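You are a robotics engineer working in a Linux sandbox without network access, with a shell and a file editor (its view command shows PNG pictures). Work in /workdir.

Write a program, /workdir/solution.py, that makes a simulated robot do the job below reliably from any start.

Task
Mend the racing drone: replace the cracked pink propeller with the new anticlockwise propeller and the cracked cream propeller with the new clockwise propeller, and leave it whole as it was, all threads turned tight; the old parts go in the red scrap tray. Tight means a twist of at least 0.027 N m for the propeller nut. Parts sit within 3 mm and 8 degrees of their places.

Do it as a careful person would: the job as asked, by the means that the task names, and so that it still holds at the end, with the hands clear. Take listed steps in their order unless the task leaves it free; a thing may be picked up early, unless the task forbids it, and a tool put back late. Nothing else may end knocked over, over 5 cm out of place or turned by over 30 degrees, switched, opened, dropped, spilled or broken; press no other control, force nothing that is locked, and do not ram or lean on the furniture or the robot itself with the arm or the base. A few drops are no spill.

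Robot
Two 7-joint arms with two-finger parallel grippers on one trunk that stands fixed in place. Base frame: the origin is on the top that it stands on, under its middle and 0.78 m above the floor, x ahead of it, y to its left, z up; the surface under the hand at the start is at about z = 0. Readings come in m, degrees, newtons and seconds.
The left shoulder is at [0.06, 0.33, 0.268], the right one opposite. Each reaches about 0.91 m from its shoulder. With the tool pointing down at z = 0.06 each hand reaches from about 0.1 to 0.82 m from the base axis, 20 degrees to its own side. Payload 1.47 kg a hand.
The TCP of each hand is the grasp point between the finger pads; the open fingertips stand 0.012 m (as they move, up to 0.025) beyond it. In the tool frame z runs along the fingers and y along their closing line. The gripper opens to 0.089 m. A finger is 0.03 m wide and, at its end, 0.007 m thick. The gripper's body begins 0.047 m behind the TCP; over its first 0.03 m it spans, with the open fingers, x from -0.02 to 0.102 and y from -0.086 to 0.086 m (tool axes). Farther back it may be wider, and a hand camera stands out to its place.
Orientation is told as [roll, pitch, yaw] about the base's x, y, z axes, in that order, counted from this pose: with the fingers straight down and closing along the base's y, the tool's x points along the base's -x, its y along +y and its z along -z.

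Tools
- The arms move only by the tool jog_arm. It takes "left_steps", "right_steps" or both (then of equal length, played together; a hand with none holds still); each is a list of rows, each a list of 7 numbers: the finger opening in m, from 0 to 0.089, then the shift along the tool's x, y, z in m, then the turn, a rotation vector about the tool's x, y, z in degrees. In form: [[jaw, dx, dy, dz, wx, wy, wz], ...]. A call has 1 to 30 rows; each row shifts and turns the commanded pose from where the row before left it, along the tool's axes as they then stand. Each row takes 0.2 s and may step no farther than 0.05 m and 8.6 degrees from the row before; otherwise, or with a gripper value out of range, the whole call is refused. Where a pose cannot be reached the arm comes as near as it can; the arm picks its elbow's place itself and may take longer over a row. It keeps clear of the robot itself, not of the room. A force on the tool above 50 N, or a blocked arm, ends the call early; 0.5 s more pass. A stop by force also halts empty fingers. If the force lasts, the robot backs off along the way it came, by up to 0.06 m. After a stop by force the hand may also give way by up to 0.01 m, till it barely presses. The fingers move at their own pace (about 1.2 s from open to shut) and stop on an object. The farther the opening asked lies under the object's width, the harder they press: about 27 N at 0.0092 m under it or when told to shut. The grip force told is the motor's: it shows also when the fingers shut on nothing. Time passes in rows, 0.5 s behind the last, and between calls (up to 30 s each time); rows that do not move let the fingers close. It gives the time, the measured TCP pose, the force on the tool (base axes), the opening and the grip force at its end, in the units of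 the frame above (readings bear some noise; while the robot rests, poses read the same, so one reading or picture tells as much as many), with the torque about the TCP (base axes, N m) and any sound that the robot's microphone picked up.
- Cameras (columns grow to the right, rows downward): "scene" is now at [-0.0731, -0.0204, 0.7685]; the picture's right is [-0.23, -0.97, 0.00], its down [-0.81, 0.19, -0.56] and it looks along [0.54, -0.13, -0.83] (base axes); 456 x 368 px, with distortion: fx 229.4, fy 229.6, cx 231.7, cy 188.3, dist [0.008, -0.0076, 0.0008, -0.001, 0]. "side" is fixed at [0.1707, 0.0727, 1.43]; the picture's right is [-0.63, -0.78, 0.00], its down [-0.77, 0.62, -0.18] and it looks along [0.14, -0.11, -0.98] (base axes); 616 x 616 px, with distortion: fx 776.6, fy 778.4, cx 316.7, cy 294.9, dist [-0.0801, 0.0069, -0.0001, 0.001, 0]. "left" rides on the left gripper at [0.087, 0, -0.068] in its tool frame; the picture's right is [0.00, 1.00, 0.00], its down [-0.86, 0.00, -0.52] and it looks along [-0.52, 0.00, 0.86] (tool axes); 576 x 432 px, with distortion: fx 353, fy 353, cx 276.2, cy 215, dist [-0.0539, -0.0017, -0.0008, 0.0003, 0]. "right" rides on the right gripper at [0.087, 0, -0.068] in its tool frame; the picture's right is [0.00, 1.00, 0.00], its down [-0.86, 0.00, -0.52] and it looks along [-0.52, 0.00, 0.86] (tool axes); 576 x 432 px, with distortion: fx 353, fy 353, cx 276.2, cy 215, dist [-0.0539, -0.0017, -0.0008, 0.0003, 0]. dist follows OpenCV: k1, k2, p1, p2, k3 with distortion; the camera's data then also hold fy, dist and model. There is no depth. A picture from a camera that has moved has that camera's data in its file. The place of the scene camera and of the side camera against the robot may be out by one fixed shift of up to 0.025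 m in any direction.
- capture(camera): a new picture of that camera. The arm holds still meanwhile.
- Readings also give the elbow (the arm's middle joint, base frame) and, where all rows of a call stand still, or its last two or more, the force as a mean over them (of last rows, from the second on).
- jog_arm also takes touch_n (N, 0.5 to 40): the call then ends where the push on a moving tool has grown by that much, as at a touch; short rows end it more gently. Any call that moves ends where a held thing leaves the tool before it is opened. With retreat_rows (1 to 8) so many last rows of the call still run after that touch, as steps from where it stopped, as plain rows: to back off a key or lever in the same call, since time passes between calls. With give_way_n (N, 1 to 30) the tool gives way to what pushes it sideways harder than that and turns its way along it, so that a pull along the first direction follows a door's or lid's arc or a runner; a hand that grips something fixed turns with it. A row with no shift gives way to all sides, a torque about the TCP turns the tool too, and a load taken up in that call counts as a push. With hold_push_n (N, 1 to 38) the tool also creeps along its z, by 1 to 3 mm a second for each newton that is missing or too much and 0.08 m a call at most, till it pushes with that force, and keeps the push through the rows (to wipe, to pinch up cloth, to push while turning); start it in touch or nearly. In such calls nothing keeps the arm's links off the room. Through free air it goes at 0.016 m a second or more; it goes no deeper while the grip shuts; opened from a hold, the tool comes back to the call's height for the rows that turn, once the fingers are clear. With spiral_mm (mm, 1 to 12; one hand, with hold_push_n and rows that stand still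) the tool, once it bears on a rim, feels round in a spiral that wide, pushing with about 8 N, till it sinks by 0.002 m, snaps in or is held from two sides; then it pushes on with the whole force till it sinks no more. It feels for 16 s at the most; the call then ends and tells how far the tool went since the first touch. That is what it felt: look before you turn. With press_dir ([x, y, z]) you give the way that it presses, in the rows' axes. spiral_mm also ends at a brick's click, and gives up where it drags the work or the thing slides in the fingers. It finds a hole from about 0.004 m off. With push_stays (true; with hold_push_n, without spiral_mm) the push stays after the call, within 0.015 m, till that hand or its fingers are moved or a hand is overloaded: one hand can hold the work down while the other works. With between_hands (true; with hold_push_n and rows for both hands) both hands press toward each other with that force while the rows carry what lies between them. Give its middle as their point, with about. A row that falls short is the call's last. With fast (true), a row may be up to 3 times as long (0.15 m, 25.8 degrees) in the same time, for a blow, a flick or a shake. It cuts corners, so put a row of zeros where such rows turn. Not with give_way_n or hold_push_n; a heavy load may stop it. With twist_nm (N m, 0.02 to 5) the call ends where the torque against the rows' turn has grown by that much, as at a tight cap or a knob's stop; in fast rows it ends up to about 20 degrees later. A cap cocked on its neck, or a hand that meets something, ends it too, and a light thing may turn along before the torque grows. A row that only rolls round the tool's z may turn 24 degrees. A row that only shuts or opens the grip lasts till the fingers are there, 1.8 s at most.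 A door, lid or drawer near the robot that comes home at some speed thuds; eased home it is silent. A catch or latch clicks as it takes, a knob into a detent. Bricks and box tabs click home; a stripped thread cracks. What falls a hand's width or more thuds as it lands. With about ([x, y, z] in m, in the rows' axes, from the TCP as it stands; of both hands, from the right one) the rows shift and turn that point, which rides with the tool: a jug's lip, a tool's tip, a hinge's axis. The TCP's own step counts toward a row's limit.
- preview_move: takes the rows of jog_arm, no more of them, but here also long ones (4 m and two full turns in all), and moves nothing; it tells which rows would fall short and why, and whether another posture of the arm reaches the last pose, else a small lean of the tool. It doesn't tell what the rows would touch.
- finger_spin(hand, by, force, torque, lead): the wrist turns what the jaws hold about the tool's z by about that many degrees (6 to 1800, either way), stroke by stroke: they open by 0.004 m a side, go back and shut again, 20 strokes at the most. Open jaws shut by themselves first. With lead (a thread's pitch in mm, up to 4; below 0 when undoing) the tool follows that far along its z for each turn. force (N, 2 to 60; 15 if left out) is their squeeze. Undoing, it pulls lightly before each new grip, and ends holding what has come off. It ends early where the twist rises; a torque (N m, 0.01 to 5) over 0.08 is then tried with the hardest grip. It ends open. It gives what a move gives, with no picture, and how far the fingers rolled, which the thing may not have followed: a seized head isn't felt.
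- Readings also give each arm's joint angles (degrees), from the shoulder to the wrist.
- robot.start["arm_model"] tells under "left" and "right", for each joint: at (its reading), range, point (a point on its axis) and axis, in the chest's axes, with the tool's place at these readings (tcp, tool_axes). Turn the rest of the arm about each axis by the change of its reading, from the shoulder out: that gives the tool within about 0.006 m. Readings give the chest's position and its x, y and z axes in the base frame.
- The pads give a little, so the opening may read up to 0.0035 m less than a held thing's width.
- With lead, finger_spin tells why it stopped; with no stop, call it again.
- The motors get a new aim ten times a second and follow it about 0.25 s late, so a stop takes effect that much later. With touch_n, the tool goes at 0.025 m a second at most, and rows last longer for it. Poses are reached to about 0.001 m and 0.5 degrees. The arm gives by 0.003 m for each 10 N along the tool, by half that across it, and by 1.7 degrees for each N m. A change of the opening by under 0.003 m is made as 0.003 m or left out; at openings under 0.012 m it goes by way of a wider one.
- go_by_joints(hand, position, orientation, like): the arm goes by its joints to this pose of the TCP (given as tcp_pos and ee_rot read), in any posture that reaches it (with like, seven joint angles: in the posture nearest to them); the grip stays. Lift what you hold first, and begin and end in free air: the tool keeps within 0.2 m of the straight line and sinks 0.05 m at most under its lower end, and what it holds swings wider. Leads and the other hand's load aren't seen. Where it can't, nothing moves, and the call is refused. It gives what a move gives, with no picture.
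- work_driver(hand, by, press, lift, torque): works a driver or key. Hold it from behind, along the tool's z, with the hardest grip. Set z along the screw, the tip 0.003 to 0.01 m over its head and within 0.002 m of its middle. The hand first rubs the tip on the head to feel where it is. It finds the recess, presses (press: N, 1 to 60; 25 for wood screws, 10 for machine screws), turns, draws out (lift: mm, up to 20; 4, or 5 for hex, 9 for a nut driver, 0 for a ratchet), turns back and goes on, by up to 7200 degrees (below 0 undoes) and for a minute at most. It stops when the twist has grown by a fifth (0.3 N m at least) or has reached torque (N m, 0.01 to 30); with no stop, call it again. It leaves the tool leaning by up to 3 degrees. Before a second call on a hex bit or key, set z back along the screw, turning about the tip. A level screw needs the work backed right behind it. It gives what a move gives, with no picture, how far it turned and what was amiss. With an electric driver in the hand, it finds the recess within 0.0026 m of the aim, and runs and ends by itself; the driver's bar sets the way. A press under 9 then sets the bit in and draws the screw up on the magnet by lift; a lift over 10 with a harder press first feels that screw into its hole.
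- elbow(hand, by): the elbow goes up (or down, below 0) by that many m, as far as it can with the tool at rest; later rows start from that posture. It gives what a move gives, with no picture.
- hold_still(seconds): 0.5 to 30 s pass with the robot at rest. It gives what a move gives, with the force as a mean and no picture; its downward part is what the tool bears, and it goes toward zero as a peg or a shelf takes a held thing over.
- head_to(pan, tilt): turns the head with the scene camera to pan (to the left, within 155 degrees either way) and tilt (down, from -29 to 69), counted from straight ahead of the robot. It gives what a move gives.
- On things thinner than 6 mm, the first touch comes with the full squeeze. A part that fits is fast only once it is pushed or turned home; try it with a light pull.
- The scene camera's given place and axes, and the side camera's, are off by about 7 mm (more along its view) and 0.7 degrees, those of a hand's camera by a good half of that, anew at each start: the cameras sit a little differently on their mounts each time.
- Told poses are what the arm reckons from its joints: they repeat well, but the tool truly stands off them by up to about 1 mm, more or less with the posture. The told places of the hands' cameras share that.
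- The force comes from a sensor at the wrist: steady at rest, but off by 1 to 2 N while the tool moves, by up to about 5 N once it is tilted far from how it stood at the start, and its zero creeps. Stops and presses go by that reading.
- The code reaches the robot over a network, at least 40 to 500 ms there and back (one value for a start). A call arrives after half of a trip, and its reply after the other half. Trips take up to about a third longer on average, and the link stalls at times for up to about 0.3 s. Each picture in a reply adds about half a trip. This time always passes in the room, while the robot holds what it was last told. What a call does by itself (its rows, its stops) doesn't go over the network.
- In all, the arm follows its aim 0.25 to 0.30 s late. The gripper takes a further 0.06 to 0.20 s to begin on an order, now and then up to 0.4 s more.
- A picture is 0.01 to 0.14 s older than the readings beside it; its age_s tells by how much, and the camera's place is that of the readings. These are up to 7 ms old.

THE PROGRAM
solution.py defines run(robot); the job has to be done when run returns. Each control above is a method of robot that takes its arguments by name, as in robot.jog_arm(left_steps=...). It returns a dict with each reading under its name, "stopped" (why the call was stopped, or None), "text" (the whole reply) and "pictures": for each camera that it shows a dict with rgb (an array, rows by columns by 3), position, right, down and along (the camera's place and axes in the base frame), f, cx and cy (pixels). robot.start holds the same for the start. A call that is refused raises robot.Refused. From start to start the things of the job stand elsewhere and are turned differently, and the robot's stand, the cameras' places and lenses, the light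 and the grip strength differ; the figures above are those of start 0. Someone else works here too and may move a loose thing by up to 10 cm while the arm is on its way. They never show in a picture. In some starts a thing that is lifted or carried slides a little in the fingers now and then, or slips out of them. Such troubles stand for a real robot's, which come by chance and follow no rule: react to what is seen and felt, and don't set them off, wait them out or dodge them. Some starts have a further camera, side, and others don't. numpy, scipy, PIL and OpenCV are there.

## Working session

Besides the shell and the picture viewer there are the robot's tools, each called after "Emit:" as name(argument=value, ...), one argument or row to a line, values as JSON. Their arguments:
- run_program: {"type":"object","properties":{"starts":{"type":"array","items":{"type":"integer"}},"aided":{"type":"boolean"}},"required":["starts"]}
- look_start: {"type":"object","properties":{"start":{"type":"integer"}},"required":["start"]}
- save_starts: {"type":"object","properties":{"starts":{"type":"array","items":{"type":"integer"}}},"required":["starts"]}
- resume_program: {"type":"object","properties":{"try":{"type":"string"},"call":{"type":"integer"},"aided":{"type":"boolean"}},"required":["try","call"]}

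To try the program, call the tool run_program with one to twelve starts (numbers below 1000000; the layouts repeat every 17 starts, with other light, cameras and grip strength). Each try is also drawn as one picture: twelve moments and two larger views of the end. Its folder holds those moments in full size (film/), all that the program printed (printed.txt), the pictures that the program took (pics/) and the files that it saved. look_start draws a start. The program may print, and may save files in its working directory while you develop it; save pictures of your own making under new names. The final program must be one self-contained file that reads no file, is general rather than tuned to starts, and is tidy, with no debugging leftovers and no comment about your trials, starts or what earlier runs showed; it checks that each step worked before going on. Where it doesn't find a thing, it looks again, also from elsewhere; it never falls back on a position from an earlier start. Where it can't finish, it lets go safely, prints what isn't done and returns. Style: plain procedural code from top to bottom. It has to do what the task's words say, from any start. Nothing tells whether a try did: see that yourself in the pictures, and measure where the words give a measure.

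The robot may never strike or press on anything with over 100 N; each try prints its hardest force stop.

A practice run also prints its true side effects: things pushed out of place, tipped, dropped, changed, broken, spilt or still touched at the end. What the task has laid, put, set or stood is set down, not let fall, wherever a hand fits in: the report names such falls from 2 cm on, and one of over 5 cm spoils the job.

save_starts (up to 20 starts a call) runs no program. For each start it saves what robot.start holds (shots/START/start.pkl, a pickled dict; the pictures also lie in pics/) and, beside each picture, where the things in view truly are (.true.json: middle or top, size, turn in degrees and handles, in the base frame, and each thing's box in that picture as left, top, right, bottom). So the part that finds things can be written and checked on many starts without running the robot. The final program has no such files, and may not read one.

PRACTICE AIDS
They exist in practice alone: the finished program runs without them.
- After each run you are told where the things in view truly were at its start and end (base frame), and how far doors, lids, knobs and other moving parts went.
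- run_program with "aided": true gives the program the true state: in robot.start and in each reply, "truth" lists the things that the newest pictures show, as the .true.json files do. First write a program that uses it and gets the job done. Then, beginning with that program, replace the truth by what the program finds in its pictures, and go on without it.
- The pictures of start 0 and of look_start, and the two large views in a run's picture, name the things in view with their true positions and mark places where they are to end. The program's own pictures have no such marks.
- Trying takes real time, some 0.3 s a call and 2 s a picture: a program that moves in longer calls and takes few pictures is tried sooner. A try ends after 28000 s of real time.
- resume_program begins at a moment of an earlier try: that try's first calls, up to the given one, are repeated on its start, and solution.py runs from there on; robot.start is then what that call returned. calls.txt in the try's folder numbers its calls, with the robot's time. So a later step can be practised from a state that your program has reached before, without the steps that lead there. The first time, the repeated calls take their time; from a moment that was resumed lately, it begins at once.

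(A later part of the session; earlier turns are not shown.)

```bash
cd /workdir; cat dev/r/e_task.py
```

```text
# ---------------------------------------------------------------- the left hand as a post

def stow_left():
    point, axes = np.array([0.2, 0.55, 0.25]), facing(-30)
    if not go_by_joints('left', point, axes):
        glide(pose('left')[0] + (0, 0.12, 0.03), hand='left')
        if not go_by_joints('left', point, axes):
            raise Setback('the left arm finds no way aside')


def block(kind):
    """Stands the left fingers between two blades."""
    room = ROOM[kind]
    for turn in (0, -14, -24):
        axes = facing(now['aft'] + room['hand'][0] + turn, *room['hand'][1:])
        point = at(now[kind] + 0.056 * unit(now['aft'] + room['post']), level(-0.018)) - 0.025 * axes[:, 2]
        for shift in ((0, 0, 0), (-0.02, 0.08, -0.02), (-0.04, -0.02, -0.02), (-0.04, 0.03, -0.02), (0, 0.12, -0.01)):
            wait = point + along_drone(*np.add(room['wait'], shift))
            if go_by_joints('left', wait, axes, room['like']):
                now['way back'] = [point - 0.02 * axes[:, 2] + up(0.04), wait]
                if not (glide(now['way back'][0], axes, 'left', jaw=0.0)
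                        or glide(point, axes, 'left', step=0.005, touch_n=4)
                        or np.linalg.norm(pose('left')[0] - point) > 0.005):
                    return
                unblock()
                break
    raise Setback('the left hand does not get between the blades')


def unblock():
    if now['way back']:
        for point in now['way back']:
            glide(point, hand='left', step=0.02)
        now['way back'] = []
        stow_left()


def turn_rotor(kind, wanted, place=None):
    """Turns the motor by its nut or shaft till a blade points as wanted; tells whether it has a nut.

    With a place, the motor is also slid there.
    """
    blade = visit(kind)
    if blade is None:
        raise Setback('the %s motor carries no propeller' % kind)
    error = wrap(wanted - blade, 120)
    move(at(now[kind], level(0.04)), facing(work_heading(kind) - error / 2), jaw=0.024)
    if touch(at(now[kind], level(0.0187)), force=4, step=0.004) and here()[2] > level(0.021):
        raise Setback('the fingers do not get down to the %s nut' % kind)
    width = grip(0.001)
    if place is not None:
        touch(at(place, here()[2]), force=8, step=0.002)
        now[kind] = at(here(), 0.0)
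    jog(twist(0.001, -error, 8, 0))
    grip(0.024)
    blade = visit(kind)
    if width < 0.004 or blade is None or abs(wrap(wanted - blade, 120)) > 25:
        raise Setback('the %s propeller does not turn with its motor' % kind)
    return width > 0.007


def slide_drone():
    """Slides the drone a little away, to free a nut that lies against it."""
    now['slid'] = True
    for kind, place in [(kind, now[kind] + along_drone(0, 0.024)) for kind in ROOM]:
        turn_rotor(kind, now['aft'] + ROOM[kind]['post'] + 60, place)
    visit('pink')
    now['aft'] = direction(now['pink'] - now['cream'])


# ---------------------------------------------------------------- nuts

def twist(jaw, angle, pace, pitch=PITCH):
    """Rows that turn clockwise by angle and follow the thread."""
    count = max(1, int(np.ceil(abs(angle) / pace)))
    return [row(jaw, (0, 0, pitch * angle / 360 / count), (0, 0, angle / count))] * count


def regrip(jaw, point, heading):
    """Rows that let go of the nut, turn back and take it again."""
    origin, axes = aim()
    turn = wrap(heading_of(pose()[1]) - heading)
    count = int(abs(turn) // 24.001) + 1
    return ([row(NUT_OPEN), row(NUT_OPEN, axes.T @ (point - origin))]
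            + [row(NUT_OPEN, turn=(0, 0, np.clip(turn / count, -24, 24)))] * count
            + [row(NUT_OPEN, turn=(0, 0, 0.1)), row(jaw)])


def check_nut():
    if not 0.007 < reading('width') < 0.0105:
        raise Setback('there is no nut between the fingers')


def feel_top(kind):
    """The height of what stands highest on the motor, by a touch with the shut fingers."""
    move(at(now[kind], level(0.034)), jaw=0.0)
    grip(0.0)
    felt = touch(at(now[kind], level(0.019)))
    height = here()[2] - TIPS
    move(at(now[kind], level(0.034)))
    if not felt:
        raise Setback('the %s shaft is not to be felt' % kind)
    return height


def put_nut_down(point, axes):
    """Lowers the nut till it touches the mat, the TCP then being near point, and lets go."""
    move(at(point, level(0.038)), axes, step=0.02)
    move(point + up(0.008), axes, step=0.015)
    touch(point - up(0.004), axes)
    now['load'], now['loose nut'] = None, parking()
    grip(0.024)
    move(at(here(), level(0.03)), step=0.015)


def park_nut():
    move(at(here(), level(0.038)), step=0.004)
    put_nut_down(at(parking(), MAT + 0.027), facing(bearing(parking()) - 65))


def remove_nut(kind):
    if now['attempt'] == 0:
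        now['loose nut'] = parking()
        visit(kind)
        now['aft'] = direction(now['pink'] - now['cream'])
        now['shaft'] = float(np.clip(feel_top(kind), SHAFT - 0.0015, SHAFT + 0.0015))
    if not turn_rotor(kind, now['aft'] + ROOM[kind]['post'] + 60):
        return
    block(kind)
    for stroke in range(32):
        grasp = at(now[kind], level(0.0187 + min(0.0002 * stroke, 0.001)))
        jaw, pace = (0.0, 8) if stroke < 2 or stroke > 20 else (NUT_SHUT, 24)
        if stroke == 0:
            move(grasp, step=0.005)
        jog(regrip(jaw, grasp, work_heading(kind) - 60) + twist(jaw, -120, pace))
        check_nut()
        if stroke >= 18:
            rest = push_felt()
            glide(here() + up(0.0025), step=0.001)
            if rest - push_felt() < 1.0:
                now['load'] = 'nut'
                park_nut()
                unblock()
                return
            glide(grasp, step=0.001)
    raise Setback('the %s nut does not come off' % kind)


def pick_nut(middle, axes, aside=0.0):
    """Takes the nut off the mat, that far aside from the middle of the fingers."""
    point = at(middle, MAT + 0.0255) + aside * axes[:, 0]
    move(at(point, level(0.03)), axes, jaw=0.02)
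    touch(point + up(0.006), axes, force=3, step=0.005) or touch(point, axes)
    if here()[2] > point[2] + 0.003:
        raise Setback('the fingers do not get down to the loose nut')
    grip(NUT_SHUT)
    check_nut()
    now['load'], height = 'nut', here()[2]
    move(at(here(), level(0.038)), step=0.01)
    return height


def retrieve_nut(middle, kind):
    """Takes a nut that lies near the drone to its parking."""
    for other in ROOM:
        if gap(middle, now[other]) < 0.085:
            turn_rotor(other, direction(middle - now[other]) + 60)
    motor = min((now[other] for other in ROOM), key=lambda place: gap(middle, place))
    away = along_drone(0, -1) + (unit(direction(middle - motor)) if gap(middle, motor) < 0.045 else 0)
    withdraw()
    swing(at(middle, level(0.08)), facing(direction(away)))
    pick_nut(middle, facing(direction(away)), 0.008)
    park_nut()
    turn_rotor(kind, now['aft'] + ROOM[kind]['post'] + 60)


def fetch_nut(kind):
    """Picks up the nut upright, after righting it if need be; tells its foot's depth under the TCP."""
    if now['misses'] >= 2 and not now['slid']:
        slide_drone()
    tipped, now['misses'] = False, now['misses'] + 1
    for _ in range(8):
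        middle, axis = see_nut()
        if gap(middle, parking()) > 0.03:
            retrieve_nut(middle, kind)
            continue
        free, tipping = bearing(middle) - 65, bearing(parking()) + 85
        if axis[2] > 0.5:
            return pick_nut(middle, facing(free)) - MAT
        # Held at the fingers' corner and tipped by 60 degrees, it falls over by a quarter turn.
        top = free if axis[2] < -0.5 else direction(axis)
        if tipped and abs(wrap(top - tipping)) > 135:
            top += 180
        backward = abs(wrap(top - free)) > 97
        held = np.array([-0.0115, 0, pick_nut(middle, facing(top + 180 * backward), 0.0115) - FLAT])
        axes = facing(bearing(parking()) - 162) if backward else facing(tipping, 60)
        move(at(parking(), level(0.038)), facing(heading_of(axes)), step=0.02)
        put_nut_down(at(parking(), FLAT + 0.001) - axes @ held, axes)
        move(at(parking(), level(0.05)), facing(heading_of(axes)))
        tipped = axis[2] < -0.5
    raise Setback('the nut does not stand upright')


def start_nut(kind):
    """Sets the nut on the shaft and gives it a first turn."""
    foot, now['misses'] = fetch_nut(kind), 0
    axes = facing(work_heading(kind) + 60)
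    move(at(now[kind], level(0.038)), axes, step=0.02)
    if not see_motor(kind, look()):
        raise Setback('the %s motor is no longer where it was' % kind)
    block(kind)
    for shift in (0.0, 0.0, 0.003, -0.003):
        place = now[kind] + shift * axes[:, 0]
        move(at(place, level(foot + 0.005)), axes, step=0.004)
        touch(at(place, level(foot - 0.009)), axes)
        if here()[2] > level(foot - 0.0025):
            feel_round(0.0018)
        if level(foot - 0.007) < here()[2] < level(foot - 0.0025):
            now['load'] = None
            jog(twist(NUT_SHUT, 120, 24))
            now[kind] = at(here(), 0.0)
            see_motor(kind, look(), 0.004, 0.18)
            return
    raise Setback('the nut does not go on the %s shaft' % kind)


def fit_nut(kind):
    if turn_rotor(kind, now['aft'] + ROOM[kind]['post'] + 60):
        free_strokes = 0
        block(kind)
        move(at(now[kind], level(0.0205)), step=0.005)
    else:
        free_strokes = 14
        start_nut(kind)
    resisted = 0
    for stroke in range(30):
        grasp = at(now[kind], level(max(0.0187, 0.0205 - 0.0003 * stroke)))
        if stroke < free_strokes:
            jog(regrip(NUT_SHUT, grasp, work_heading(kind) + 60) + twist(NUT_SHUT, 120, 24))
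        else:
            jog(regrip(0.0, grasp, work_heading(kind) + 60))
            resisted = resisted + 1 if jog(twist(0.0, 120, 4), twist_nm=0.035) else 0
        check_nut()
        if resisted == 2:
            break
    grip(0.024)
    move(at(now[kind], level(0.043)), step=0.01)
    unblock()
    if resisted < 2:
        raise Setback('the %s nut does not get tight' % kind)
    if visit(kind) is None or feel_top(kind) > level(0.0015):
        raise Setback('the %s nut is not down on its propeller' % kind)


# ---------------------------------------------------------------- propellers

def prop_grip(hub, blade, tilt=0.0, deep=0.007):
    """The pose in which one finger meets the tip of this blade, and the other the two other blades."""
    axes = facing(blade + 90, tilt)
    return hub + 0.025 * unit(blade) - deep * axes[:, 2], axes


def take_prop(hub, point, axes):
    move(point + up(0.025), axes, jaw=OPEN)
    if touch(point, axes, force=2, step=0.002):
        touch(point, axes, force=3)
    if here()[2] > point[2] + 0.005 or not 0.076 < grip(PROP_SHUT) < 0.085:
        raise Setback('the fingers do not get hold of the propeller')
    now['load'], now['hub'] = 'propeller', np.array([0, -0.0243, (hub - here()) @ axes[:, 2]])


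def pinch_prop(hub, blades):
    """Picks up a propeller that lies anyhow, by a blade; it then hangs on edge."""
    in_drone = off_drone(hub) < 0.22
    free = direction(hub - beside_drone(0, TRACK / 2)) if in_drone else now['aft'] + 190
    blades = sorted(blades, key=lambda blade: abs(wrap(direction(blade) - free)))
    blade, now['misses'] = blades[(0, 1, 0, 2)[now['misses'] % 4]], now['misses'] + 1
    spot = hub + (0.038 if in_drone else 0.03) * blade
    axes = facing(bearing(spot) + np.clip(wrap(direction(blade) - bearing(spot)), -165, 165))
    point = at(spot, max(spot[2] - 0.02, -0.003) + TIPS)
    swing(at(off_shelf(point), max(level(0.08), point[2] + 0.05)), axes)
    move(at(point, max(level(0.045), point[2] + 0.04)), axes, jaw=0.026, step=0.005, touch_n=4)
    unloaded = push_felt()
    if touch(point, axes, force=2, step=0.003):
        touch(point, axes, force=2)
    if not 0.0005 < grip(0.0) < 0.017:
        raise Setback('the fingers do not get hold of the propeller')
    now['load'], now['hub'], low = 'propeller', axes.T @ (hub - here()), here()[2]
    move(here() + up(0.008), step=0.002)
    if in_drone and off_drone(spot) > off_drone(hub):
        touch(here() + 0.04 * at(blade, 0.1), force=5, step=0.003)
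    while here()[2] < low + 0.045:
        move(here() + up(0.012), step=0.003)
        if push_felt() < unloaded - 2:
            now['load'] = None
            glide(at(here(), low + 0.008), step=0.003, touch_n=3)
            raise Setback('the fingers have caught something else with the propeller')
    withdraw()
    move(at(off_shelf(here()), level(0.125)), step=0.02)
    now['misses'] = 0


def put_prop_down(place, axes):
    move(at(place, level(0.023)), axes, step=0.025)
    touch(at(place, level(-0.008)), axes, force=3, step=0.005) or touch(at(place, MAT + 0.012), axes)
    now['load'], now['loose propeller'] = None, at(place, 0.0)
    grip(min(now['right jaw'] + 0.04, OPEN))
    move(at(place, level(0.08)), facing(heading_of(axes)), step=0.015)


def lay_prop_flat(lean=0):
    """Lays the held propeller in the clearing; with a lean, one that hangs on edge is turned over."""
    axes = facing(now['aft'] + 203 + direction(-now['hub']))
    place = clearing() - axes @ now['hub']
    withdraw()
    move(at(place, max(here()[2], level(0.08))), axes, step=0.025)
    put_prop_down(place, axes @ Rotation.from_euler('x', lean, degrees=True).as_matrix())


def reaching(hub, blade):
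    """The grip of a propeller with the least lean that the arm can reach, and that lean."""
    for tilt in range(0, 41, 2):
        point, axes = prop_grip(hub, blade, tilt)
        if np.linalg.norm(point + up(0.03) - 0.24 * axes[:, 2] - SHOULDER['right']) < 0.722:
            return point, axes, tilt
    raise Setback('the propeller is out of reach')


def pick_prop(kind):
    """Takes the new propeller off its stand; tells the lean of the hand."""
    hub, blade, eye = find_new(kind)
    blade = bearing(hub) - 90 + wrap(blade - bearing(hub) + 90, 120)
    point, axes, _ = reaching(hub, blade)
    swing(point + up(0.10) - 0.03 * unit(bearing(hub)), axes)
    glide(point + up(0.045), axes, jaw=OPEN, step=0.005, touch_n=3)
    picture = look()
    stars = find_stars(picture, kind, hub, 0.03)
    if not stars:
        raise Setback('the %s propeller is no longer where it was' % kind)
    if crossing(eye, hub, picture['eye'], stars[0][0])[2] < PEG - 0.009:
        now['loose propeller'] = at(hub, 0.0)
        raise Setback('the new %s propeller does not hang on its stand' % kind)
    top, score = find_hub(picture, stars[0][0] + up(0.0025), 0.007)
    now['peg'] = at(top, PEG) if score > 0.13 else stars[0][0]
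    point, axes, tilt = reaching(now['peg'], blade + wrap(stars[0][1] - blade, 120))
    take_prop(now['peg'], point, axes)
    move(here() + up(0.025), step=0.003)
    withdraw()
    return tilt


def pick_laid(hub, blade):
    """Takes the propeller that lies in the clearing, with the fingertips sliding on the bench."""
    point, axes = prop_grip(hub, now['aft'] + 190 + wrap(blade - now['aft'] - 190, 120))
    swing(at(point, level(0.06)), axes)
    take_prop(hub, at(point, level(0.0155 - SHAFT)), axes)
    move(here() + up(0.025), step=0.003)
    withdraw()


def recover_prop(kind):
    """Lays the dropped new propeller flat, the right way up, and takes it; tells the lean of the hand."""
    hub, blades = find_dropped(kind, lambda place: gap(place, now['tray']) > TRAY_SIDE / 2)
    if gap(hub, now['peg']) < 0.006:
        return pick_prop(kind)
    for lean in (0, 40, 40):
        pinch_prop(hub, blades)
        lay_prop_flat(SENSE[kind] * lean)
        hub, blade, upright = see_laid(kind)
        if upright:
            pick_laid(hub, blade)
            return 0
        blades = [unit(blade + turn) for turn in (0, 120, 240)]
    raise Setback('the new %s propeller stays upside down' % kind)


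def pull_prop(kind, blade):
    """Pulls the propeller off its shaft."""
    wanted = now['aft'] + ROOM[kind]['blade']
    if abs(wrap(blade - wanted, 120)) > 35:
        turn_rotor(kind, wanted)
    point, axes = prop_grip(at(now[kind], level(-0.012)), wanted, deep=0.01)
    move(at(parking(), level(0.06)))
    swing(at(parking(), level(0.06)), axes)
    move(at(point, level(0.045)), axes, jaw=OPEN)
    picture = look()
    blade = see_blade(kind, picture) if see_motor(kind, picture) else None
    if blade is None:
        raise Setback('the %s propeller is no longer where it was' % kind)
    seat = at(now[kind], level(-0.012))
    take_prop(seat, *prop_grip(seat, wanted + wrap(blade - wanted, 120), deep=0.01))
    move(*prop_grip(seat, wanted, deep=0.01), step=0.002)
    move(at(here(), level(0.023)), step=0.002)
    move(here() + along_drone(-0.03, -0.07), step=0.02)


def scrap_prop(kind):
    if now['attempt'] == 0:
        now['loose propeller'] = now[kind]
    find_tray()
    blade = visit(kind)
    if blade is not None:
        pull_prop(kind, blade)
    else:
        hub, blades = find_dropped(kind, lambda place: gap(place, parking()) < 0.36)
        if in_tray(hub):
            return
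        pinch_prop(hub, blades)
    height = here()[2]
    for _ in range(4):
        move(at(now['tray'], height), facing(0), step=0.025)
        middle, turn, sides = find_patch(look(), 'red', now['tray'], 0.2)
        centred, now['tray'] = gap(middle, now['tray']) < 0.012, middle
        if centred and abs(sides - TRAY_SIDE).max() < 0.015:
            break
    else:
        raise Setback('the red scrap tray is no longer where it was')
    axes = facing(wrap(turn, 90))
    put_prop_down(now['tray'] - 0.6 * now['hub'][0] * axes[:, 0], axes)
    if not any(in_tray(star[0]) for star in find_stars(look(), kind, at(now['tray'], FLAT + 0.005), 0.05, 0.55)):
        raise Setback('the cracked %s propeller is not in the tray' % kind)


def thread_prop(kind, tilt):
    """Brings the held propeller over the shaft and lowers it on."""
    point, axes = prop_grip(at(now[kind], level(0.014)), now['aft'] + ROOM[kind]['blade'], tilt, now['hub'][2])
    side = beside_drone(-0.01, -0.08)
    move(at(side, level(0.08)), axes, step=0.025)
    move(at(side, point[2]), axes, step=0.005, touch_n=4)
    move(point + along_drone(0, -0.025), axes, step=0.005, touch_n=4)
    move(point, axes, step=0.005, touch_n=4)
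    hub = axes @ now['hub']     # from the TCP
    for _ in range(5):
        picture = look()
        if not see_motor(kind, picture):
            raise Setback('the %s motor is no longer where it was' % kind)
        top, score = find_hub(picture, here() + hub + up(0.0025), 0.008)
        if score > 0.13:
            hub = at(top - here(), hub[2])
        move(at(here(), level(0.012) - hub[2]), axes, step=0.003)
        move(at(now[kind], level(0.012)) - hub, axes, step=0.003)
        touch(at(now[kind], level(-0.012)) - hub, axes)
        if here()[2] + hub[2] > level(-0.004):
            landed = here()[2]
            feel_round(0.002)
            if here()[2] > max(landed - 0.004, level(-0.004) - hub[2]):
                hub[2] = level(0.004) - here()[2]       # it rests on the shaft's end
                continue
        touch(here() - up(0.012), axes, force=3)
        now['load'], now['loose propeller'] = None, now[kind]
        grip(OPEN)
        move(here() + up(0.03), step=0.01)
        return
    raise Setback('the new %s propeller does not go on its shaft' % kind)


def fit_prop(kind):
    if visit(kind) is None:
        now['snapped'] = False
        if now['loose propeller'] is None and now['attempt'] >= 3:
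            now['loose propeller'] = beside_drone(*STAND)
        thread_prop(kind, pick_prop(kind) if now['loose propeller'] is None else recover_prop(kind))
        if visit(kind) is None:
            raise Setback('the new %s propeller is not on its motor' % kind)
    for force in (14, 22, 30):
        move(at(now[kind], level(0.035)), jaw=0.0105)
        grip(0.0105)
        touch(at(now[kind], level(0.008)), force=force)
        grip(0.03)
        blade = visit(kind)
        if now['snapped']:
            break
    turn_rotor(kind, (blade or 0.0) + 50)       # only a propeller that is home follows its motor


# ---------------------------------------------------------------- the job

def survey(_):
    grip(0.0)
    find_drone(find_mat(), cracked=True)
    calibrate()


def let_go():
    """Sets down what is held and takes both hands out of the drone."""
    try:
        if now['load'] == 'nut':
            park_nut()
        elif now['load']:
            lay_prop_flat()
    except Setback:
        if now['load']:
            glide(at(here(), FLAT + TIPS), step=0.003, touch_n=2)
            now['loose ' + now['load']], now['load'] = at(here(), 0.0), None
    grip(OPEN if now['right jaw'] > 0.05 else 0.024)
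    glide(at(here(), max(here()[2], level(0.045))), step=0.01)
    if here()[2] < level(0.04):
        glide(at(off_shelf(here()), level(0.08)), facing(bearing(here())), step=0.005, touch_n=6)
    unblock()


def run(robot):
    now.clear()
    now.update({'robot': robot, 'reply': robot.start, 'mount': np.zeros(6), 'shaft': SHAFT,
                'load': None, 'snapped': False, 'slid': False, 'way back': [], 'peg': np.zeros(3)})
    for hand in SHOULDER:
        now[hand + ' aim'], now[hand + ' jaw'] = pose(hand), min(OPEN, float(reading('width', hand)))
    steps = [('finding the drone', survey, None)]
    for kind in ROOM:
        steps += [('taking off the %s nut' % kind, remove_nut, kind),
                  ('scrapping the cracked %s propeller' % kind, scrap_prop, kind),
                  ('fitting the new %s propeller' % kind, fit_prop, kind),
                  ('tightening the %s nut' % kind, fit_nut, kind)]
    try:
        stow_left()
        while steps:
            name, step, kind = steps[0]
            now['loose propeller'], now['misses'] = None, 0
            for now['attempt'] in range(9):
                try:
                    step(kind)
                    break
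                except (Setback, robot.Refused) as setback:
                    print('While %s: %s.' % (name, setback))
                    let_go()
            else:
                raise Setback('nine attempts have failed')
            steps.pop(0)
        withdraw()
        move(at(parking(), level(0.12)))
        print('Both propellers are replaced and their nuts are tight.')
    except (Setback, robot.Refused) as trouble:
        print('Stopped: %s. Not done: %s.' % (trouble, '; '.join(step[0] for step in steps) or 'moving clear'))
```

```bash
cd /workdir; cat dev/r/z_dbg.py dev/t6.py dev/h.py dev/lg.sh dev/mk.py dev/build.sh dev/sub.py
```

```text
import pickle, sys, traceback
say = print
def print(*a):
    with open('log.txt', 'a') as f: say(*a, file=f)
def fmt(v):
    if isinstance(v, np.ndarray): return str(np.round(v, 4).tolist())
    if isinstance(v, (tuple, list)): return '(' + ', '.join(fmt(x) for x in v) + ')'
    if isinstance(v, (float, np.floating)): return '%.4g' % v
    if isinstance(v, dict): return 'pic'
    return str(v)
def state():
    r = now['reply']
    return 't%.0f c%d %s h%.0f w%.4f F%s T%.2f' % (r['t'], now.get('calls', 0), r['right_tcp_pos'], wrap(heading_of(pose()[1])), r['right_width'], r['right_ft_force'], r['right_torque'][2])
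_order = order
def order(control, **arguments):
    s = _order(control, **arguments); r = now['reply']
    now['calls'] = now.get('calls', 0) + 1
    heard = [l for l in r['text'].split('\n') if 'heard' in l]
    if s and 'changed by' not in s or heard:
        print('    !!', state(), control, (s or '')[:90], heard)
    return s
def look(camera='right'):
    r = now['robot'].capture(camera=camera); now['calls'] = now.get('calls', 0) + 1
    pic = dict(r['pictures'][camera]); pic['truth'] = r.get('truth'); now['truth'] = r.get('truth') or []
    now['shots'] = now.get('shots', 0) + 1
    f = sys._getframe(1)
    while f.f_code.co_name in ('overhead', 'see_loose', 'wrapped', '<listcomp>'): f = f.f_back
    pic['mount'] = now['mount']; pic['reading'] = {k: v for k, v in now['reply'].items() if k not in ('pictures', 'truth', 'arm_model')}
    pic['now'] = {k: v for k, v in now.items() if k not in ('robot', 'reply', 'truth')}
    pickle.dump(pic, open('%03d_%s.pkl' % (now['shots'], f.f_code.co_name), 'wb'))
    return placed(pic, now['mount'] if camera == 'right' else np.zeros(6))
def near(point, words, rad=0.03):
    return ['%s %s y%s t%s' % (t['name'][:14], t['centre'], t.get('yaw'), t.get('tilt')) for t in now.get('truth', []) if 'centre' in t and any(w in t['name'] for w in words) and gap(t['centre'], point) < rad]
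def traced(name, extra=None, enter=False):
    fn = globals()[name]
    def wrapped(*a, **k):
        if enter: print('==', name, fmt(a), state())
        r = fn(*a, **k)
        if not enter: print('  ', name, fmt(r) if r is not None else '', extra(a, r) if extra else state())
        return r
    globals()[name] = wrapped
for _n in ('survey', 'remove_nut', 'scrap_prop', 'fit_prop', 'fit_nut', 'let_go'): traced(_n, enter=True)
for _n in ('touch', 'feel_round', 'feel_top', 'turn_rotor', 'take_prop', 'pinch_prop', 'lay_prop_flat', 'crossing', 'slide_drone', 'retrieve_nut', 'pick_nut', 'park_nut', 'block'): traced(_n)
traced('calibrate', lambda a, r: fmt(now['mount']))
traced('find_drone', lambda a, r: fmt((now['pink'], now['cream'], now['aft'])))
traced('find_tray', lambda a, r: fmt(now['tray']))
traced('find_new', lambda a, r: near(r[0], ['propeller']))
traced('fit_star', lambda a, r: '#%d %s' % (now['shots'], near(r[0], ['wise', 'cracked'], 0.025)))
traced('sweep', lambda a, r: '#%d %s' % (now['shots'], near(a[1], ['wise'], 0.025)))
traced('find_hub', lambda a, r: 'guess %s %s' % (fmt(a[1]), near(r[0], ['wise', 'cracked'], 0.02)))
traced('find_nut', lambda a, r: '#%d %s' % (now['shots'], near(r[0], ['propeller nut'], 0.03)))
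traced('see_motor', lambda a, r: '#%d %s %s' % (now['shots'], fmt(now[a[0]][:2]), near(now[a[0]], ['motor', 'prop'], 0.02)))
_run = run
def run(robot):
    try:
        if 'SETUP' in globals(): SETUP(robot)
        if 'TEST' in globals(): return TEST(robot)
        _run(robot)
        overhead(beside_drone(-0.03, -0.06), 0.4)
        print('END', state()); print('\n'.join(near(parking(), ['prop'], 0.4)))
    except Exception as e:
        print(traceback.format_exc()); say('FAILED', repr(e))
def go_on(robot, steps, attempt=0):
    try:
        for step, kind in steps:
            for now['attempt'] in range(attempt, 9):
                try:
                    step(kind); break
                except (Setback, robot.Refused) as setback:
                    print('While %s: %s.' % (kind, setback)); let_go()
            else:
                print('FAILED STEP'); break
            now['loose propeller'], now['misses'], attempt = None, 0, 0
        overhead(beside_drone(-0.03, -0.06), 0.4)
        print('END', state()); print('\n'.join(near(parking(), ['prop'], 0.4)))
    except Exception as e:
        print(traceback.format_exc())
CHANCE={'remove_nut':0.35,'scrap_prop':0.25,'fit_prop':0.5,'fit_nut':0.35}
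LENGTH={'remove_nut':0.11,'scrap_prop':0.42,'fit_prop':0.8,'fit_nut':0.13}
def SETUP(robot):
    global glide
    rng=np.random.default_rng(int(abs(np.array(robot.start['right_tcp_pos'])).sum()*1e4)+SEED)
    plan={'left':None,'step':None}
    for name in CHANCE:
        def make(name,fn):
            def stepped(kind):
                if now['attempt']==0:
                    plan['left']=rng.uniform(0.01,LENGTH[name]) if rng.random()<CHANCE[name] else None
                return fn(kind)
            return stepped
        globals()[name]=make(name,globals()[name])
    _glide=glide
    def glide(point, axes=None, hand='right', step=0.04, jaw=None, **options):
        if hand=='right' and now['load'] and plan['left'] is not None:
            origin,start=aim(); d=np.linalg.norm(point-origin)
            if d>plan['left'] and step>0.0015:
                u=plan['left']/d; plan['left']=None
                turn=Rotation.from_matrix(start.T@(start if axes is None else axes)).as_rotvec()
                _glide(origin+u*(point-origin),start@Rotation.from_rotvec(u*turn).as_matrix(),hand,step,jaw,**options)
                j=now['right jaw']; print('DROP',now['load'],state()); grip(min(OPEN,j+0.02)); grip(j)
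                return True
            plan['left']=max(plan['left']-d,0.0005)
        return _glide(point,axes,hand,step,jaw,**options)
SEED=1
import glob, pickle, sys, time
src=''.join(open(f).read() for f in sorted(glob.glob('/workdir/dev/r/[a-e]_*.py')))
exec(src)
np.set_printoptions(linewidth=250,suppress=True,precision=4)
def load(f):
    p=pickle.load(open(f,'rb')); q=placed(p,p['mount'] if 'find_mat' not in f else np.zeros(6)); q['name']=f.split('runs/')[-1][:-4]; return q
def pics(pat):
    for f in sorted(glob.glob('/workdir/runs/'+pat+'.pkl')): yield load(f)
def truth(p,word): return [t for t in p.get('truth') or [] if word in t['name']]
def show(p,g,label=None):
    im=colours(p,g).astype(np.uint8).transpose(1,0,2)[::-1,:,::-1].copy()
    cv2.putText(im,label or p['name'][-22:],(2,10),0,0.35,(0,255,255),1)
    return im
def sheet(ims,cols=4,out='/workdir/view/m.png',s=1):
    h=max(i.shape[0] for i in ims); w=max(i.shape[1] for i in ims); rows=-(-len(ims)//cols)
    M=np.zeros((rows*h,cols*w,3),np.uint8)
    for k,i in enumerate(ims): M[k//cols*h:k//cols*h+i.shape[0],k%cols*w:k%cols*w+i.shape[1]]=i
    cv2.imwrite(out,cv2.resize(M,None,fx=s,fy=s,interpolation=cv2.INTER_AREA if s<1 else cv2.INTER_CUBIC))
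def raw(p):
    im=p['rgb'][...,::-1].copy(); cv2.putText(im,p['name'][-28:],(2,14),0,0.5,(0,255,255),1); return im
#!/bin/bash
# run, pattern, nth, lines
n=$(grep -n "$2" runs/$1/log.txt | sed -n "$3p" | cut -d: -f1); tail -n +$n runs/$1/log.txt | grep -v "see_motor True\|^== \|crossing" | head -$4 | sed -e 's/ t[0-9]* c/ c/' -e 's/ T-*0.0[0-9]//' -e 's/, \[[^]]*\]) \[/) [/' | cut -c1-${5:-140}
"""mk.py RUN SHOT testfile : builds solution.py resumed at the picture SHOT of RUN; prints the call number"""
import sys,glob,pickle,subprocess,numpy as np
run,shot,test=sys.argv[1:4]
f=glob.glob('/workdir/runs/%s/%03d_*.pkl'%(run,int(shot)))[0]
n=pickle.load(open(f,'rb'))['now']
np.set_printoptions(precision=8)
s='\n\narray=np.array\nNOW='+repr(n)+'''
def resume(robot):
    now.update(NOW); now['robot']=robot; now['reply']=robot.start if 'right_tcp_pos' in robot.start else None
    if now['reply'] is None: now['reply']=robot.hold_still(seconds=0.5)
'''+open(test).read()
open('/tmp/test_part.py','w').write(s)
subprocess.run(['dev/build.sh','dev/r/z_dbg.py','/tmp/test_part.py'])
print(f,'call',n['calls'])
#!/bin/bash
cd /workdir; cat dev/r/[a-e]_*.py > dev/final.py; cat dev/final.py "$@" > solution.py; python -c "import ast;ast.parse(open('/workdir/solution.py').read())" && wc -l dev/final.py
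D='/workdir/dev/r/d_find.py'; E='/workdir/dev/r/e_task.py'; A='/workdir/dev/r/a_head.py'; B='/workdir/dev/r/b_motion.py'; C='/workdir/dev/r/c_see.py'; Z='/workdir/dev/r/z_dbg.py'
def sub(f,a,b):
    s=open(f).read(); assert s.count(a)==1,(a,s.count(a)); open(f,'w').write(s.replace(a,b))
```

```bash
cd /workdir; dev/lg.sh 051_start16 "^DROP nut" 2 75 170
```

```text
DROP nut c225 [0.3348, -0.4249, 0.0586] h-88 w0.0081 F[0.4, 0.2, 0.3]
While tightening the pink nut: the nut slipped out of the fingers.
   touch False c236 [0.4218, -0.3696, 0.0654] h-100 w0.0241 F[0.6, 0.2, 0.6]
   turn_rotor False c241 [0.4214, -0.3696, 0.0898] h-101 w0.0300 F[0.6, 0.2, 0.5]
   find_nut ([0.3337, -0.4169, 0.007], [0.0, 0.0, -1.0], 0.817) #48 ['propeller nut [0.334, -0.417, 0.007] y-129.0 t180']
   touch False c258 [0.2879, -0.373, 0.0657] h-105 w0.0241 F[0.4, 0.5, 0.8]
   turn_rotor True c263 [0.2872, -0.3723, 0.0898] h-106 w0.0304 F[0.3, 0.5, 0.8]
   touch False c268 [0.3347, -0.4249, 0.0345] h-88 w0.0204 F[0.4, 0.2, 0.6]
   touch True c269 [0.3348, -0.4247, 0.0284] h-88 w0.0204 F[0.6, 0.2, 2.0]
   pick_nut 0.0283 c271 [0.334, -0.4244, 0.0845] h-88 w0.0081 F[0.3, 0.3, 0.5]
   touch True c275 [0.3605, -0.4367, 0.028] h-84 w0.0081 F[0.7, 0.3, 0.7]
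   park_nut  c277 [0.3603, -0.4366, 0.0773] h-84 w0.0244 F[0.7, 0.0, 0.5]
   touch False c284 [0.4207, -0.3695, 0.0652] h-103 w0.0244 F[0.5, 0.6, 0.9]
   turn_rotor False c289 [0.4204, -0.3701, 0.0901] h-101 w0.0300 F[0.5, 0.4, 0.6]
   retrieve_nut  c289 [0.4204, -0.3701, 0.0901] h-101 w0.0300 F[0.5, 0.4, 0.6]
   find_nut ([0.3589, -0.4297, 0.007], [0.0, 0.0, -1.0], 0.7979) #55 ['propeller nut [0.36, -0.429, 0.007] y-145.0 t180']
   touch False c301 [0.3601, -0.4405, 0.0352] h-84 w0.0200 F[0.4, 0.3, 1.1]
   touch False c302 [0.3606, -0.4412, 0.0285] h-84 w0.0200 F[0.5, 0.5, 0.5]
   pick_nut 0.0283 c304 [0.3598, -0.4413, 0.0852] h-84 w0.0081 F[0.3, 0.6, 0.7]
   touch True c308 [0.3549, -0.4485, 0.0298] h66 w0.0081 F[-0.5, -1.8, 3.9]
   find_nut ([0.3604, -0.4406, 0.007], [0.5, 0.866, 0.0], 0.7066) #58 ['propeller nut [0.361, -0.44, 0.007] y-24.0 t90']
   touch False c323 [0.3546, -0.4506, 0.0349] h-120 w0.0204 F[0.6, 0.6, 0.6]
   touch True c324 [0.3551, -0.4507, 0.0281] h-120 w0.0204 F[0.5, 0.6, 0.7]
   pick_nut 0.028 c326 [0.3545, -0.4508, 0.0858] h-120 w0.0092 F[0.7, 0.5, 0.5]
   touch True c330 [0.3481, -0.4362, 0.028] h179 w0.0092 F[0.7, 0.7, 1.0]
   find_nut ([0.3602, -0.4368, 0.007], [1.0, 0.0, 0.0], 0.7561) #61 ['propeller nut [0.361, -0.437, 0.007] y-91.0 t90']
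   touch True c346 [0.371, -0.4368, 0.0489] h0 w0.0200 F[0.1, 0.3, 0.8]
While tightening the pink nut: the fingers do not get down to the loose nut.
   touch False c355 [0.4214, -0.3685, 0.0658] h-102 w0.0241 F[0.4, 0.9, 0.7]
   turn_rotor False c360 [0.4216, -0.369, 0.0893] h-101 w0.0300 F[0.3, 0.7, 0.5]
   touch False c364 [0.4208, -0.3691, 0.0659] h-101 w0.0241 F[0.4, 1.0, 1.1]
   touch False c366 [0.4205, -0.3444, 0.066] h-102 w0.0044 F[1.0, -0.2, 0.5]
   turn_rotor False c370 [0.4201, -0.3447, 0.0901] h-98 w0.0300 F[0.4, 0.8, 0.8]
   see_motor False #66 [0.2869, -0.3735] ['propeller nut [0.287, -0.357, 0.041] y-42.0 t0', 'front left mot [0.287, -0.357, 0.022] yNone tNone']
   find_drone  ([0.4235, -0.3434, 0.0], [0.2891, -0.3577, 0.0], 6.052)
   touch False c384 [0.2868, -0.3572, 0.0659] h-131 w0.0241 F[0.4, 0.7, 0.5]
   touch False c386 [0.2857, -0.3504, 0.0659] h-131 w0.0092 F[-0.2, -1.6, 0.8]
   turn_rotor True c390 [0.2861, -0.3497, 0.0897] h-100 w0.0300 F[0.4, 0.9, 0.4]
   slide_drone  c395 [0.4235, -0.3434, 0.09] h-97 w0.0300 F[0.2, 0.7, 0.6]
   find_nut ([0.36, -0.4366, 0.007], [1.0, 0.0, 0.0], 0.7405) #73 ['propeller nut [0.361, -0.436, 0.007] y-91.0 t90']
   touch False c408 [0.3711, -0.4363, 0.0349] h-0 w0.0200 F[0.4, 0.9, 0.5]
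   touch False c409 [0.3713, -0.4365, 0.0289] h-0 w0.0200 F[0.1, 1.1, 0.4]
While tightening the pink nut: there is no nut between the fingers.
   touch False c419 [0.4191, -0.3401, 0.0661] h-99 w0.0241 F[0.5, 0.9, 0.5]
   turn_rotor False c424 [0.4181, -0.3402, 0.0901] h-97 w0.0300 F[0.5, 0.8, 0.2]
   find_nut ([0.3717, -0.4363, 0.007], [-0.866, -0.5, 0.0], 2.84e-18) #78 []
   find_nut ([0.4009, -0.4813, 0.007], [-1.0, 0.0, 0.0], 0.7294) #79 ['propeller nut [0.402, -0.481, 0.007] y63.0 t90']
   find_nut ([0.4014, -0.4812, 0.007], [0.866, -0.5, 0.0], 0.7433) #82 ['propeller nut [0.402, -0.481, 0.007] y63.0 t90']
   touch False c452 [0.4019, -0.4891, 0.0341] h-86 w0.0200 F[0.3, 1.1, 0.6]
   touch True c453 [0.4017, -0.4893, 0.0302] h-86 w0.0200 F[0.3, 1.1, 1.0]
    !! c455 [0.4014, -0.4895, 0.0847] h-86 w0.0040 F[0.3, 1.0, 0.0] jog_arm stopped in row 6 (right hand): the held thing left the tool; the commanded pose is now the []
While tightening the pink nut: the nut slipped out of the fingers.
   touch False c464 [0.4185, -0.3406, 0.0657] h-96 w0.0241 F[0.4, 1.0, 0.7]
   turn_rotor False c469 [0.4179, -0.3406, 0.09] h-97 w0.0300 F[0.3, 1.0, 0.5]
   find_nut ([0.4101, -0.4877, 0.007], [1.0, 0.0, 0.0], 1.726e-17) #87 []
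   find_nut ([0.3985, -0.4554, 0.007], [-0.0, -1.0, 0.0], 0.7303) #88 ['propeller nut [0.399, -0.456, 0.007] y-86.0 t90']
   find_nut ([0.3985, -0.4561, 0.007], [1.0, 0.0, 0.0], 0.7344) #91 ['propeller nut [0.399, -0.456, 0.007] y-86.0 t90']
   touch False c497 [0.3988, -0.4645, 0.0342] h-86 w0.0196 F[0.2, 0.9, 0.7]
   touch False c498 [0.3991, -0.4646, 0.0281] h-86 w0.0196 F[0.1, 1.3, 0.8]
   pick_nut 0.0286 c500 [0.3987, -0.4646, 0.0853] h-86 w0.0072 F[0.3, 0.9, 0.5]
   touch True c504 [0.3606, -0.4103, 0.0285] h-80 w0.0072 F[0.6, 0.9, 0.7]
   park_nut  c506 [0.3602, -0.4099, 0.077] h-80 w0.0241 F[0.2, 1.1, 0.4]
   touch False c513 [0.4184, -0.3406, 0.0656] h-97 w0.0237 F[0.4, 1.0, 0.6]
   turn_rotor False c518 [0.4173, -0.3417, 0.0903] h-96 w0.0300 F[0.4, 1.2, 0.6]
   retrieve_nut  c518 [0.4173, -0.3417, 0.0903] h-96 w0.0300 F[0.4, 1.2, 0.6]
   find_nut ([0.3579, -0.402, 0.007], [0.9848, 0.1736, 0.0], 0.7063) #96 ['propeller nut [0.359, -0.402, 0.007] y-80.0 t90']
   touch True c531 [0.369, -0.4003, 0.0622] h10 w0.0200 F[0.2, 1.0, 0.6]
While tightening the pink nut: the fingers do not get down to the loose nut.
   touch False c540 [0.4181, -0.3409, 0.0658] h-94 w0.0241 F[0.6, 1.3, 0.7]
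   turn_rotor False c545 [0.4172, -0.341, 0.0904] h-97 w0.0300 F[0.4, 1.1, 0.6]
   find_nut ([0.3578, -0.4021, 0.007], [0.9848, 0.1736, 0.0], 0.6966) #101 ['propeller nut [0.359, -0.402, 0.007] y-80.0 t90']
   touch True c558 [0.3689, -0.4005, 0.0624] h10 w0.0200 F[0.2, 0.9, 1.9]
While tightening the pink nut: the fingers do not get down to the loose nut.
   touch False c567 [0.4182, -0.3411, 0.0656] h-97 w0.0241 F[0.4, 1.3, 0.8]
   turn_rotor False c572 [0.4171, -0.3408, 0.0898] h-97 w0.0300 F[0.5, 1.2, 0.6]
```

```bash
cd /workdir; dev/lg.sh 051_start120 "^DROP nut" 1 70 170
```

```text
DROP nut c448 [0.4382, -0.36, 0.0845] h-55 w0.0082 F[-0.1, -0.2, 0.3]
While tightening the pink nut: the nut slipped out of the fingers.
   touch False c459 [0.4776, -0.3311, 0.0657] h-95 w0.0242 F[-0.1, 0.2, 0.3]
   turn_rotor False c464 [0.4772, -0.3312, 0.0902] h-95 w0.0300 F[-0.3, 0.2, 0.0]
   find_nut ([0.4479, -0.3602, 0.007], [0.0, 0.0, -1.0], 0.2066) #74 []
   find_nut ([0.4111, -0.2957, 0.007], [0.0, 0.0, -1.0], 0.754) #75 ['propeller nut [0.41, -0.296, 0.007] y-3.0 t90']
   find_nut ([0.393, -0.3468, 0.007], [0.0, 0.0, 1.0], 0.315) #77 []
   find_nut ([0.393, -0.3384, 0.007], [0.0, 0.0, 1.0], 0.2148) #80 []
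   find_nut ([0.4052, -0.3572, 0.007], [0.0, 0.0, 1.0], 0.3198) #81 []
   find_nut ([0.3932, -0.3663, 0.007], [1.0, 0.0, 0.0], 0.1319) #84 []
   find_nut ([0.5485, -0.3469, 0.007], [0.0, 0.0, 1.0], 0.3228) #85 []
   find_nut ([0.5524, -0.3418, 0.007], [0.866, 0.5, 0.0], 6.741e-17) #88 []
   find_nut ([0.5541, -0.3353, 0.007], [0.0, 0.0, 1.0], 0.3135) #89 []
While tightening the pink nut: the nut is not to be seen.
   touch False c535 [0.481, -0.3303, 0.065] h-94 w0.0242 F[-0.3, 0.6, 0.2]
   turn_rotor False c540 [0.4808, -0.3305, 0.0896] h-95 w0.0300 F[0.0, 0.5, 0.3]
   find_nut ([0.4498, -0.3599, 0.007], [0.0, 0.0, -1.0], 0.1816) #94 []
   find_nut ([0.4107, -0.2957, 0.007], [0.0, 0.0, 1.0], 0.779) #95 ['propeller nut [0.41, -0.296, 0.007] y-3.0 t90']
   find_nut ([0.3962, -0.3479, 0.007], [0.0, 0.0, 1.0], 0.3342) #97 []
   find_nut ([0.3955, -0.3393, 0.007], [0.0, 0.0, 1.0], 0.2217) #100 []
   find_nut ([0.408, -0.3582, 0.007], [0.0, 0.0, 1.0], 0.3178) #101 []
   find_nut ([0.396, -0.3668, 0.007], [0.9848, 0.1736, 0.0], 0.1194) #104 []
   find_nut ([0.5511, -0.3476, 0.007], [0.0, 0.0, 1.0], 0.3273) #105 []
   find_nut ([0.5568, -0.3437, 0.007], [-0.5, -0.866, 0.0], 7.43e-17) #108 []
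   find_nut ([0.5563, -0.3358, 0.007], [0.0, 0.0, 1.0], 0.3132) #109 []
While tightening the pink nut: the nut is not to be seen.
   touch False c611 [0.484, -0.3308, 0.066] h-94 w0.0242 F[-0.2, 0.8, 0.2]
   turn_rotor False c616 [0.4836, -0.3307, 0.0898] h-95 w0.0300 F[-0.2, 0.8, -0.1]
   touch False c620 [0.4851, -0.3305, 0.0659] h-94 w0.0242 F[0.0, 0.6, 0.3]
   touch False c622 [0.485, -0.3075, 0.0654] h-94 w0.0043 F[0.1, -1.4, 0.4]
   turn_rotor False c626 [0.4844, -0.3078, 0.0902] h-92 w0.0300 F[-0.2, 0.7, 0.2]
   touch False c635 [0.3533, -0.328, 0.0661] h-85 w0.0242 F[-0.3, 0.5, 0.2]
   touch False c637 [0.34, -0.3143, 0.0659] h-85 w0.0082 F[-0.4, -1.8, 0.3]
   turn_rotor True c641 [0.3394, -0.3139, 0.09] h-92 w0.0304 F[0.0, 0.2, 0.0]
   slide_drone  c648 [0.4749, -0.3036, 0.0898] h-61 w0.0304 F[-0.1, 0.6, 0.2]
   find_nut ([0.4258, -0.3541, 0.007], [0.0, 0.0, -1.0], 0.1106) #121 []
   find_nut ([0.411, -0.2953, 0.007], [0.0, 1.0, 0.0], 0.7557) #122 ['propeller nut [0.41, -0.296, 0.007] y-3.0 t90']
   find_nut ([0.4116, -0.2959, 0.007], [0.0, 1.0, 0.0], 0.8275) #125 ['propeller nut [0.41, -0.296, 0.007] y-3.0 t90']
   touch False c678 [0.4743, -0.3037, 0.0651] h-92 w0.0238 F[-0.3, 0.4, -0.4]
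   turn_rotor False c683 [0.4742, -0.3035, 0.0901] h-91 w0.0300 F[-0.2, 0.5, -0.2]
   touch False c690 [0.3415, -0.3133, 0.0649] h-86 w0.0242 F[-0.1, 0.4, 0.1]
   turn_rotor True c695 [0.3414, -0.3134, 0.0895] h-92 w0.0304 F[-0.2, 0.6, -0.2]
   touch False c700 [0.4125, -0.3042, 0.0341] h-86 w0.0203 F[-0.4, 0.5, -0.1]
   touch False c701 [0.4123, -0.3041, 0.0284] h-86 w0.0203 F[0.0, 0.8, -0.1]
While tightening the pink nut: there is no nut between the fingers.
   touch False c711 [0.4755, -0.3034, 0.0654] h-87 w0.0238 F[-0.2, 0.8, 0.1]
   turn_rotor False c716 [0.4759, -0.303, 0.09] h-92 w0.0300 F[-0.1, 0.7, -0.1]
   find_nut ([0.408, -0.2938, 0.007], [-0.5, 0.866, 0.0], 6.286e-17) #134 []
   find_nut ([0.3701, -0.3622, 0.007], [1.0, 0.0, 0.0], 0.681) #135 ['propeller nut [0.37, -0.363, 0.007] y54.0 t90']
   find_nut ([0.371, -0.3624, 0.007], [0.766, -0.6428, 0.0], 0.8582) #138 ['propeller nut [0.37, -0.363, 0.007] y54.0 t90']
   touch False c746 [0.3424, -0.3145, 0.0652] h-106 w0.0242 F[-0.1, 0.4, 0.0]
   turn_rotor True c751 [0.3426, -0.3146, 0.09] h-92 w0.0304 F[0.2, 0.3, 0.0]
   touch False c756 [0.372, -0.3701, 0.0347] h-86 w0.0199 F[0.5, 0.3, -0.2]
   touch True c757 [0.3717, -0.3704, 0.0281] h-86 w0.0203 F[0.1, 0.4, 0.4]
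While tightening the pink nut: there is no nut between the fingers.
   touch False c767 [0.4765, -0.3029, 0.0656] h-91 w0.0242 F[0.0, 0.3, -0.1]
   turn_rotor False c772 [0.4768, -0.3028, 0.0898] h-91 w0.0300 F[-0.3, 0.5, 0.0]
   find_nut ([0.3721, -0.3622, 0.007], [0.866, -0.5, 0.0], 0.8393) #145 ['propeller nut [0.371, -0.362, 0.007] y59.0 t90']
   touch False c789 [0.3442, -0.3146, 0.0654] h-97 w0.0242 F[0.2, 0.1, 0.0]
   turn_rotor True c794 [0.3436, -0.3147, 0.0901] h-92 w0.0304 F[0.3, 0.3, -0.5]
   touch False c799 [0.3731, -0.3698, 0.0348] h-86 w0.0199 F[0.0, 0.2, 0.0]
   touch False c800 [0.3726, -0.3698, 0.0285] h-86 w0.0203 F[-0.1, 0.3, 0.1]
While tightening the pink nut: there is no nut between the fingers.
   touch False c810 [0.4776, -0.3022, 0.0646] h-91 w0.0238 F[-0.3, 0.4, -0.2]
   turn_rotor False c815 [0.4776, -0.3026, 0.0899] h-91 w0.0300 F[0.0, 0.5, 0.1]
   find_nut ([0.373, -0.3622, 0.007], [1.0, 0.0, 0.0], 0.8468) #152 ['propeller nut [0.372, -0.362, 0.007] y94.0 t90']
   touch False c832 [0.3451, -0.3163, 0.0656] h-102 w0.0242 F[0.2, 0.5, 0.0]
   turn_rotor True c837 [0.3453, -0.315, 0.0905] h-92 w0.0304 F[0.5, 0.4, 0.1]
   touch False c842 [0.373, -0.3696, 0.0346] h-86 w0.0203 F[0.2, 0.3, 0.0]
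   touch True c843 [0.3739, -0.3701, 0.0279] h-86 w0.0199 F[0.0, 0.3, 1.3]
```

```bash
cd /workdir; dev/lg.sh 051_start124 "^DROP prop" 1 48 170; ls runs/051_start124 | grep -v pkl
```

```text
DROP propeller c314 [0.5911, 0.152, 0.0527] h96 w0.0792 F[0.4, 0.4, -0.2]
While fitting the new cream propeller: the propeller slipped out of the fingers.
   fit_star ([0.5923, 0.1543, 0.0079], [[-0.5375, 0.8387, -0.0878], [-0.4495, -0.8584, 0.2473], [0.987, 0.0197, -0.1595]], 0.8237) #50 ['clockwise prop [0.597, 0.168, 0.0
   touch True c338 [0.5799, 0.1277, 0.0515] h-118 w0.0260 F[0.1, 0.2, -0.7]
   touch True c339 [0.5793, 0.1275, 0.0451] h-118 w0.0260 F[0.0, 0.2, 0.2]
While fitting the new cream propeller: the fingers do not get hold of the propeller.
   fit_star ([0.5912, 0.155, 0.0106], [[0.9948, 0.097, -0.0316], [-0.5851, 0.797, -0.1498], [-0.4097, -0.894, 0.1814]], 0.8481) #54 ['clockwise prop [0.598, 0.168, 0.004]
   touch True c362 [0.5745, 0.1792, 0.0331] h126 w0.0256 F[0.6, 0.4, 0.4]
   touch True c363 [0.5744, 0.1792, 0.0331] h126 w0.0256 F[0.1, 0.1, 0.4]
While fitting the new cream propeller: the fingers do not get hold of the propeller.
   fit_star ([0.592, 0.1544, 0.0097], [[-0.4178, -0.8903, 0.181], [0.9873, 0.0692, -0.1428], [-0.5695, 0.8211, -0.0382]], 0.8465) #58 ['clockwise prop [0.598, 0.168, 0.00
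   touch True c386 [0.5807, 0.1286, 0.0449] h-115 w0.0260 F[0.0, 0.2, 0.0]
   touch True c387 [0.5808, 0.1286, 0.0449] h-115 w0.0260 F[0.4, 0.5, 0.2]
While fitting the new cream propeller: the fingers do not get hold of the propeller.
   fit_star ([0.592, 0.155, 0.0093], [[-0.6188, 0.7834, -0.0583], [-0.3699, -0.9218, 0.1161], [0.9887, 0.1384, -0.0578]], 0.8501) #62 ['clockwise prop [0.598, 0.168, 0.00
While fitting the new cream propeller: the right hand does not get where it should.
   fit_star ([0.5912, 0.155, 0.0115], [[-0.3765, -0.9135, 0.1543], [0.9876, 0.124, -0.0966], [-0.611, 0.7895, -0.0577]], 0.8516) #66 ['clockwise prop [0.598, 0.168, 0.004
   touch True c431 [0.5808, 0.1288, 0.0447] h-112 w0.0264 F[-0.3, 0.1, 0.2]
   touch True c432 [0.5808, 0.1282, 0.045] h-112 w0.0264 F[-0.1, 0.3, 0.0]
While fitting the new cream propeller: the fingers do not get hold of the propeller.
   fit_star ([0.5917, 0.1553, 0.0113], [[-0.6181, 0.7836, -0.0629], [-0.3716, -0.9238, 0.0922], [0.9897, 0.1402, -0.0293]], 0.8578) #70 ['clockwise prop [0.598, 0.168, 0.
   touch True c455 [0.572, 0.179, 0.0445] h128 w0.0264 F[0.3, 0.7, 0.7]
   touch True c456 [0.572, 0.1794, 0.0436] h128 w0.0264 F[0.1, 0.6, 1.1]
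While fitting the new cream propeller: the fingers do not get hold of the propeller.
   fit_star ([0.5931, 0.1561, 0.0077], [[-0.3462, -0.9233, 0.1661], [0.9815, 0.1527, -0.1156], [-0.6353, 0.7706, -0.0505]], 0.8565) #74 ['clockwise prop [0.598, 0.168, 0.
   touch True c479 [0.5819, 0.1297, 0.0451] h-111 w0.0256 F[-0.1, 0.3, 0.7]
   touch True c480 [0.5821, 0.1296, 0.0451] h-111 w0.0256 F[-0.1, 0.3, 0.7]
While fitting the new cream propeller: the fingers do not get hold of the propeller.
   fit_star ([0.5915, 0.1551, 0.0132], [[0.988, 0.1216, -0.0956], [-0.6121, 0.7847, -0.0975], [-0.3758, -0.9063, 0.1931]], 0.8651) #78 ['clockwise prop [0.599, 0.168, 0.0
While fitting the new cream propeller: the right hand does not get where it should.
Stopped: nine attempts have failed. Not done: fitting the new cream propeller; tightening the cream nut.
END c509 [0.3329, -0.3012, 0.2971] h6 w0.0228 F[0.1, 0.5, -0.2]
clockwise prop [0.459, -0.053, 0.035] y-91.0 t0
anticlockwise  [0.457, -0.233, 0.035] y92.0 t0
anticlockwise  [0.33, -0.047, 0.035] y-91.0 t0
propeller nut [0.469, -0.059, 0.041] y-91.0 t0
propeller nut [0.468, -0.237, 0.041] y-59.0 t0
propeller nut [0.333, -0.059, 0.041] y-91.0 t0
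propeller nut [0.407, -0.302, 0.007] y0.0 t0
cracked pink p [0.292, -0.491, 0.008] y171.0 t0
cracked cream  [0.295, -0.47, 0.015] y-43.0 t1
calls.txt
film
film.png
log.txt
pics
printed.txt
solution.py
```

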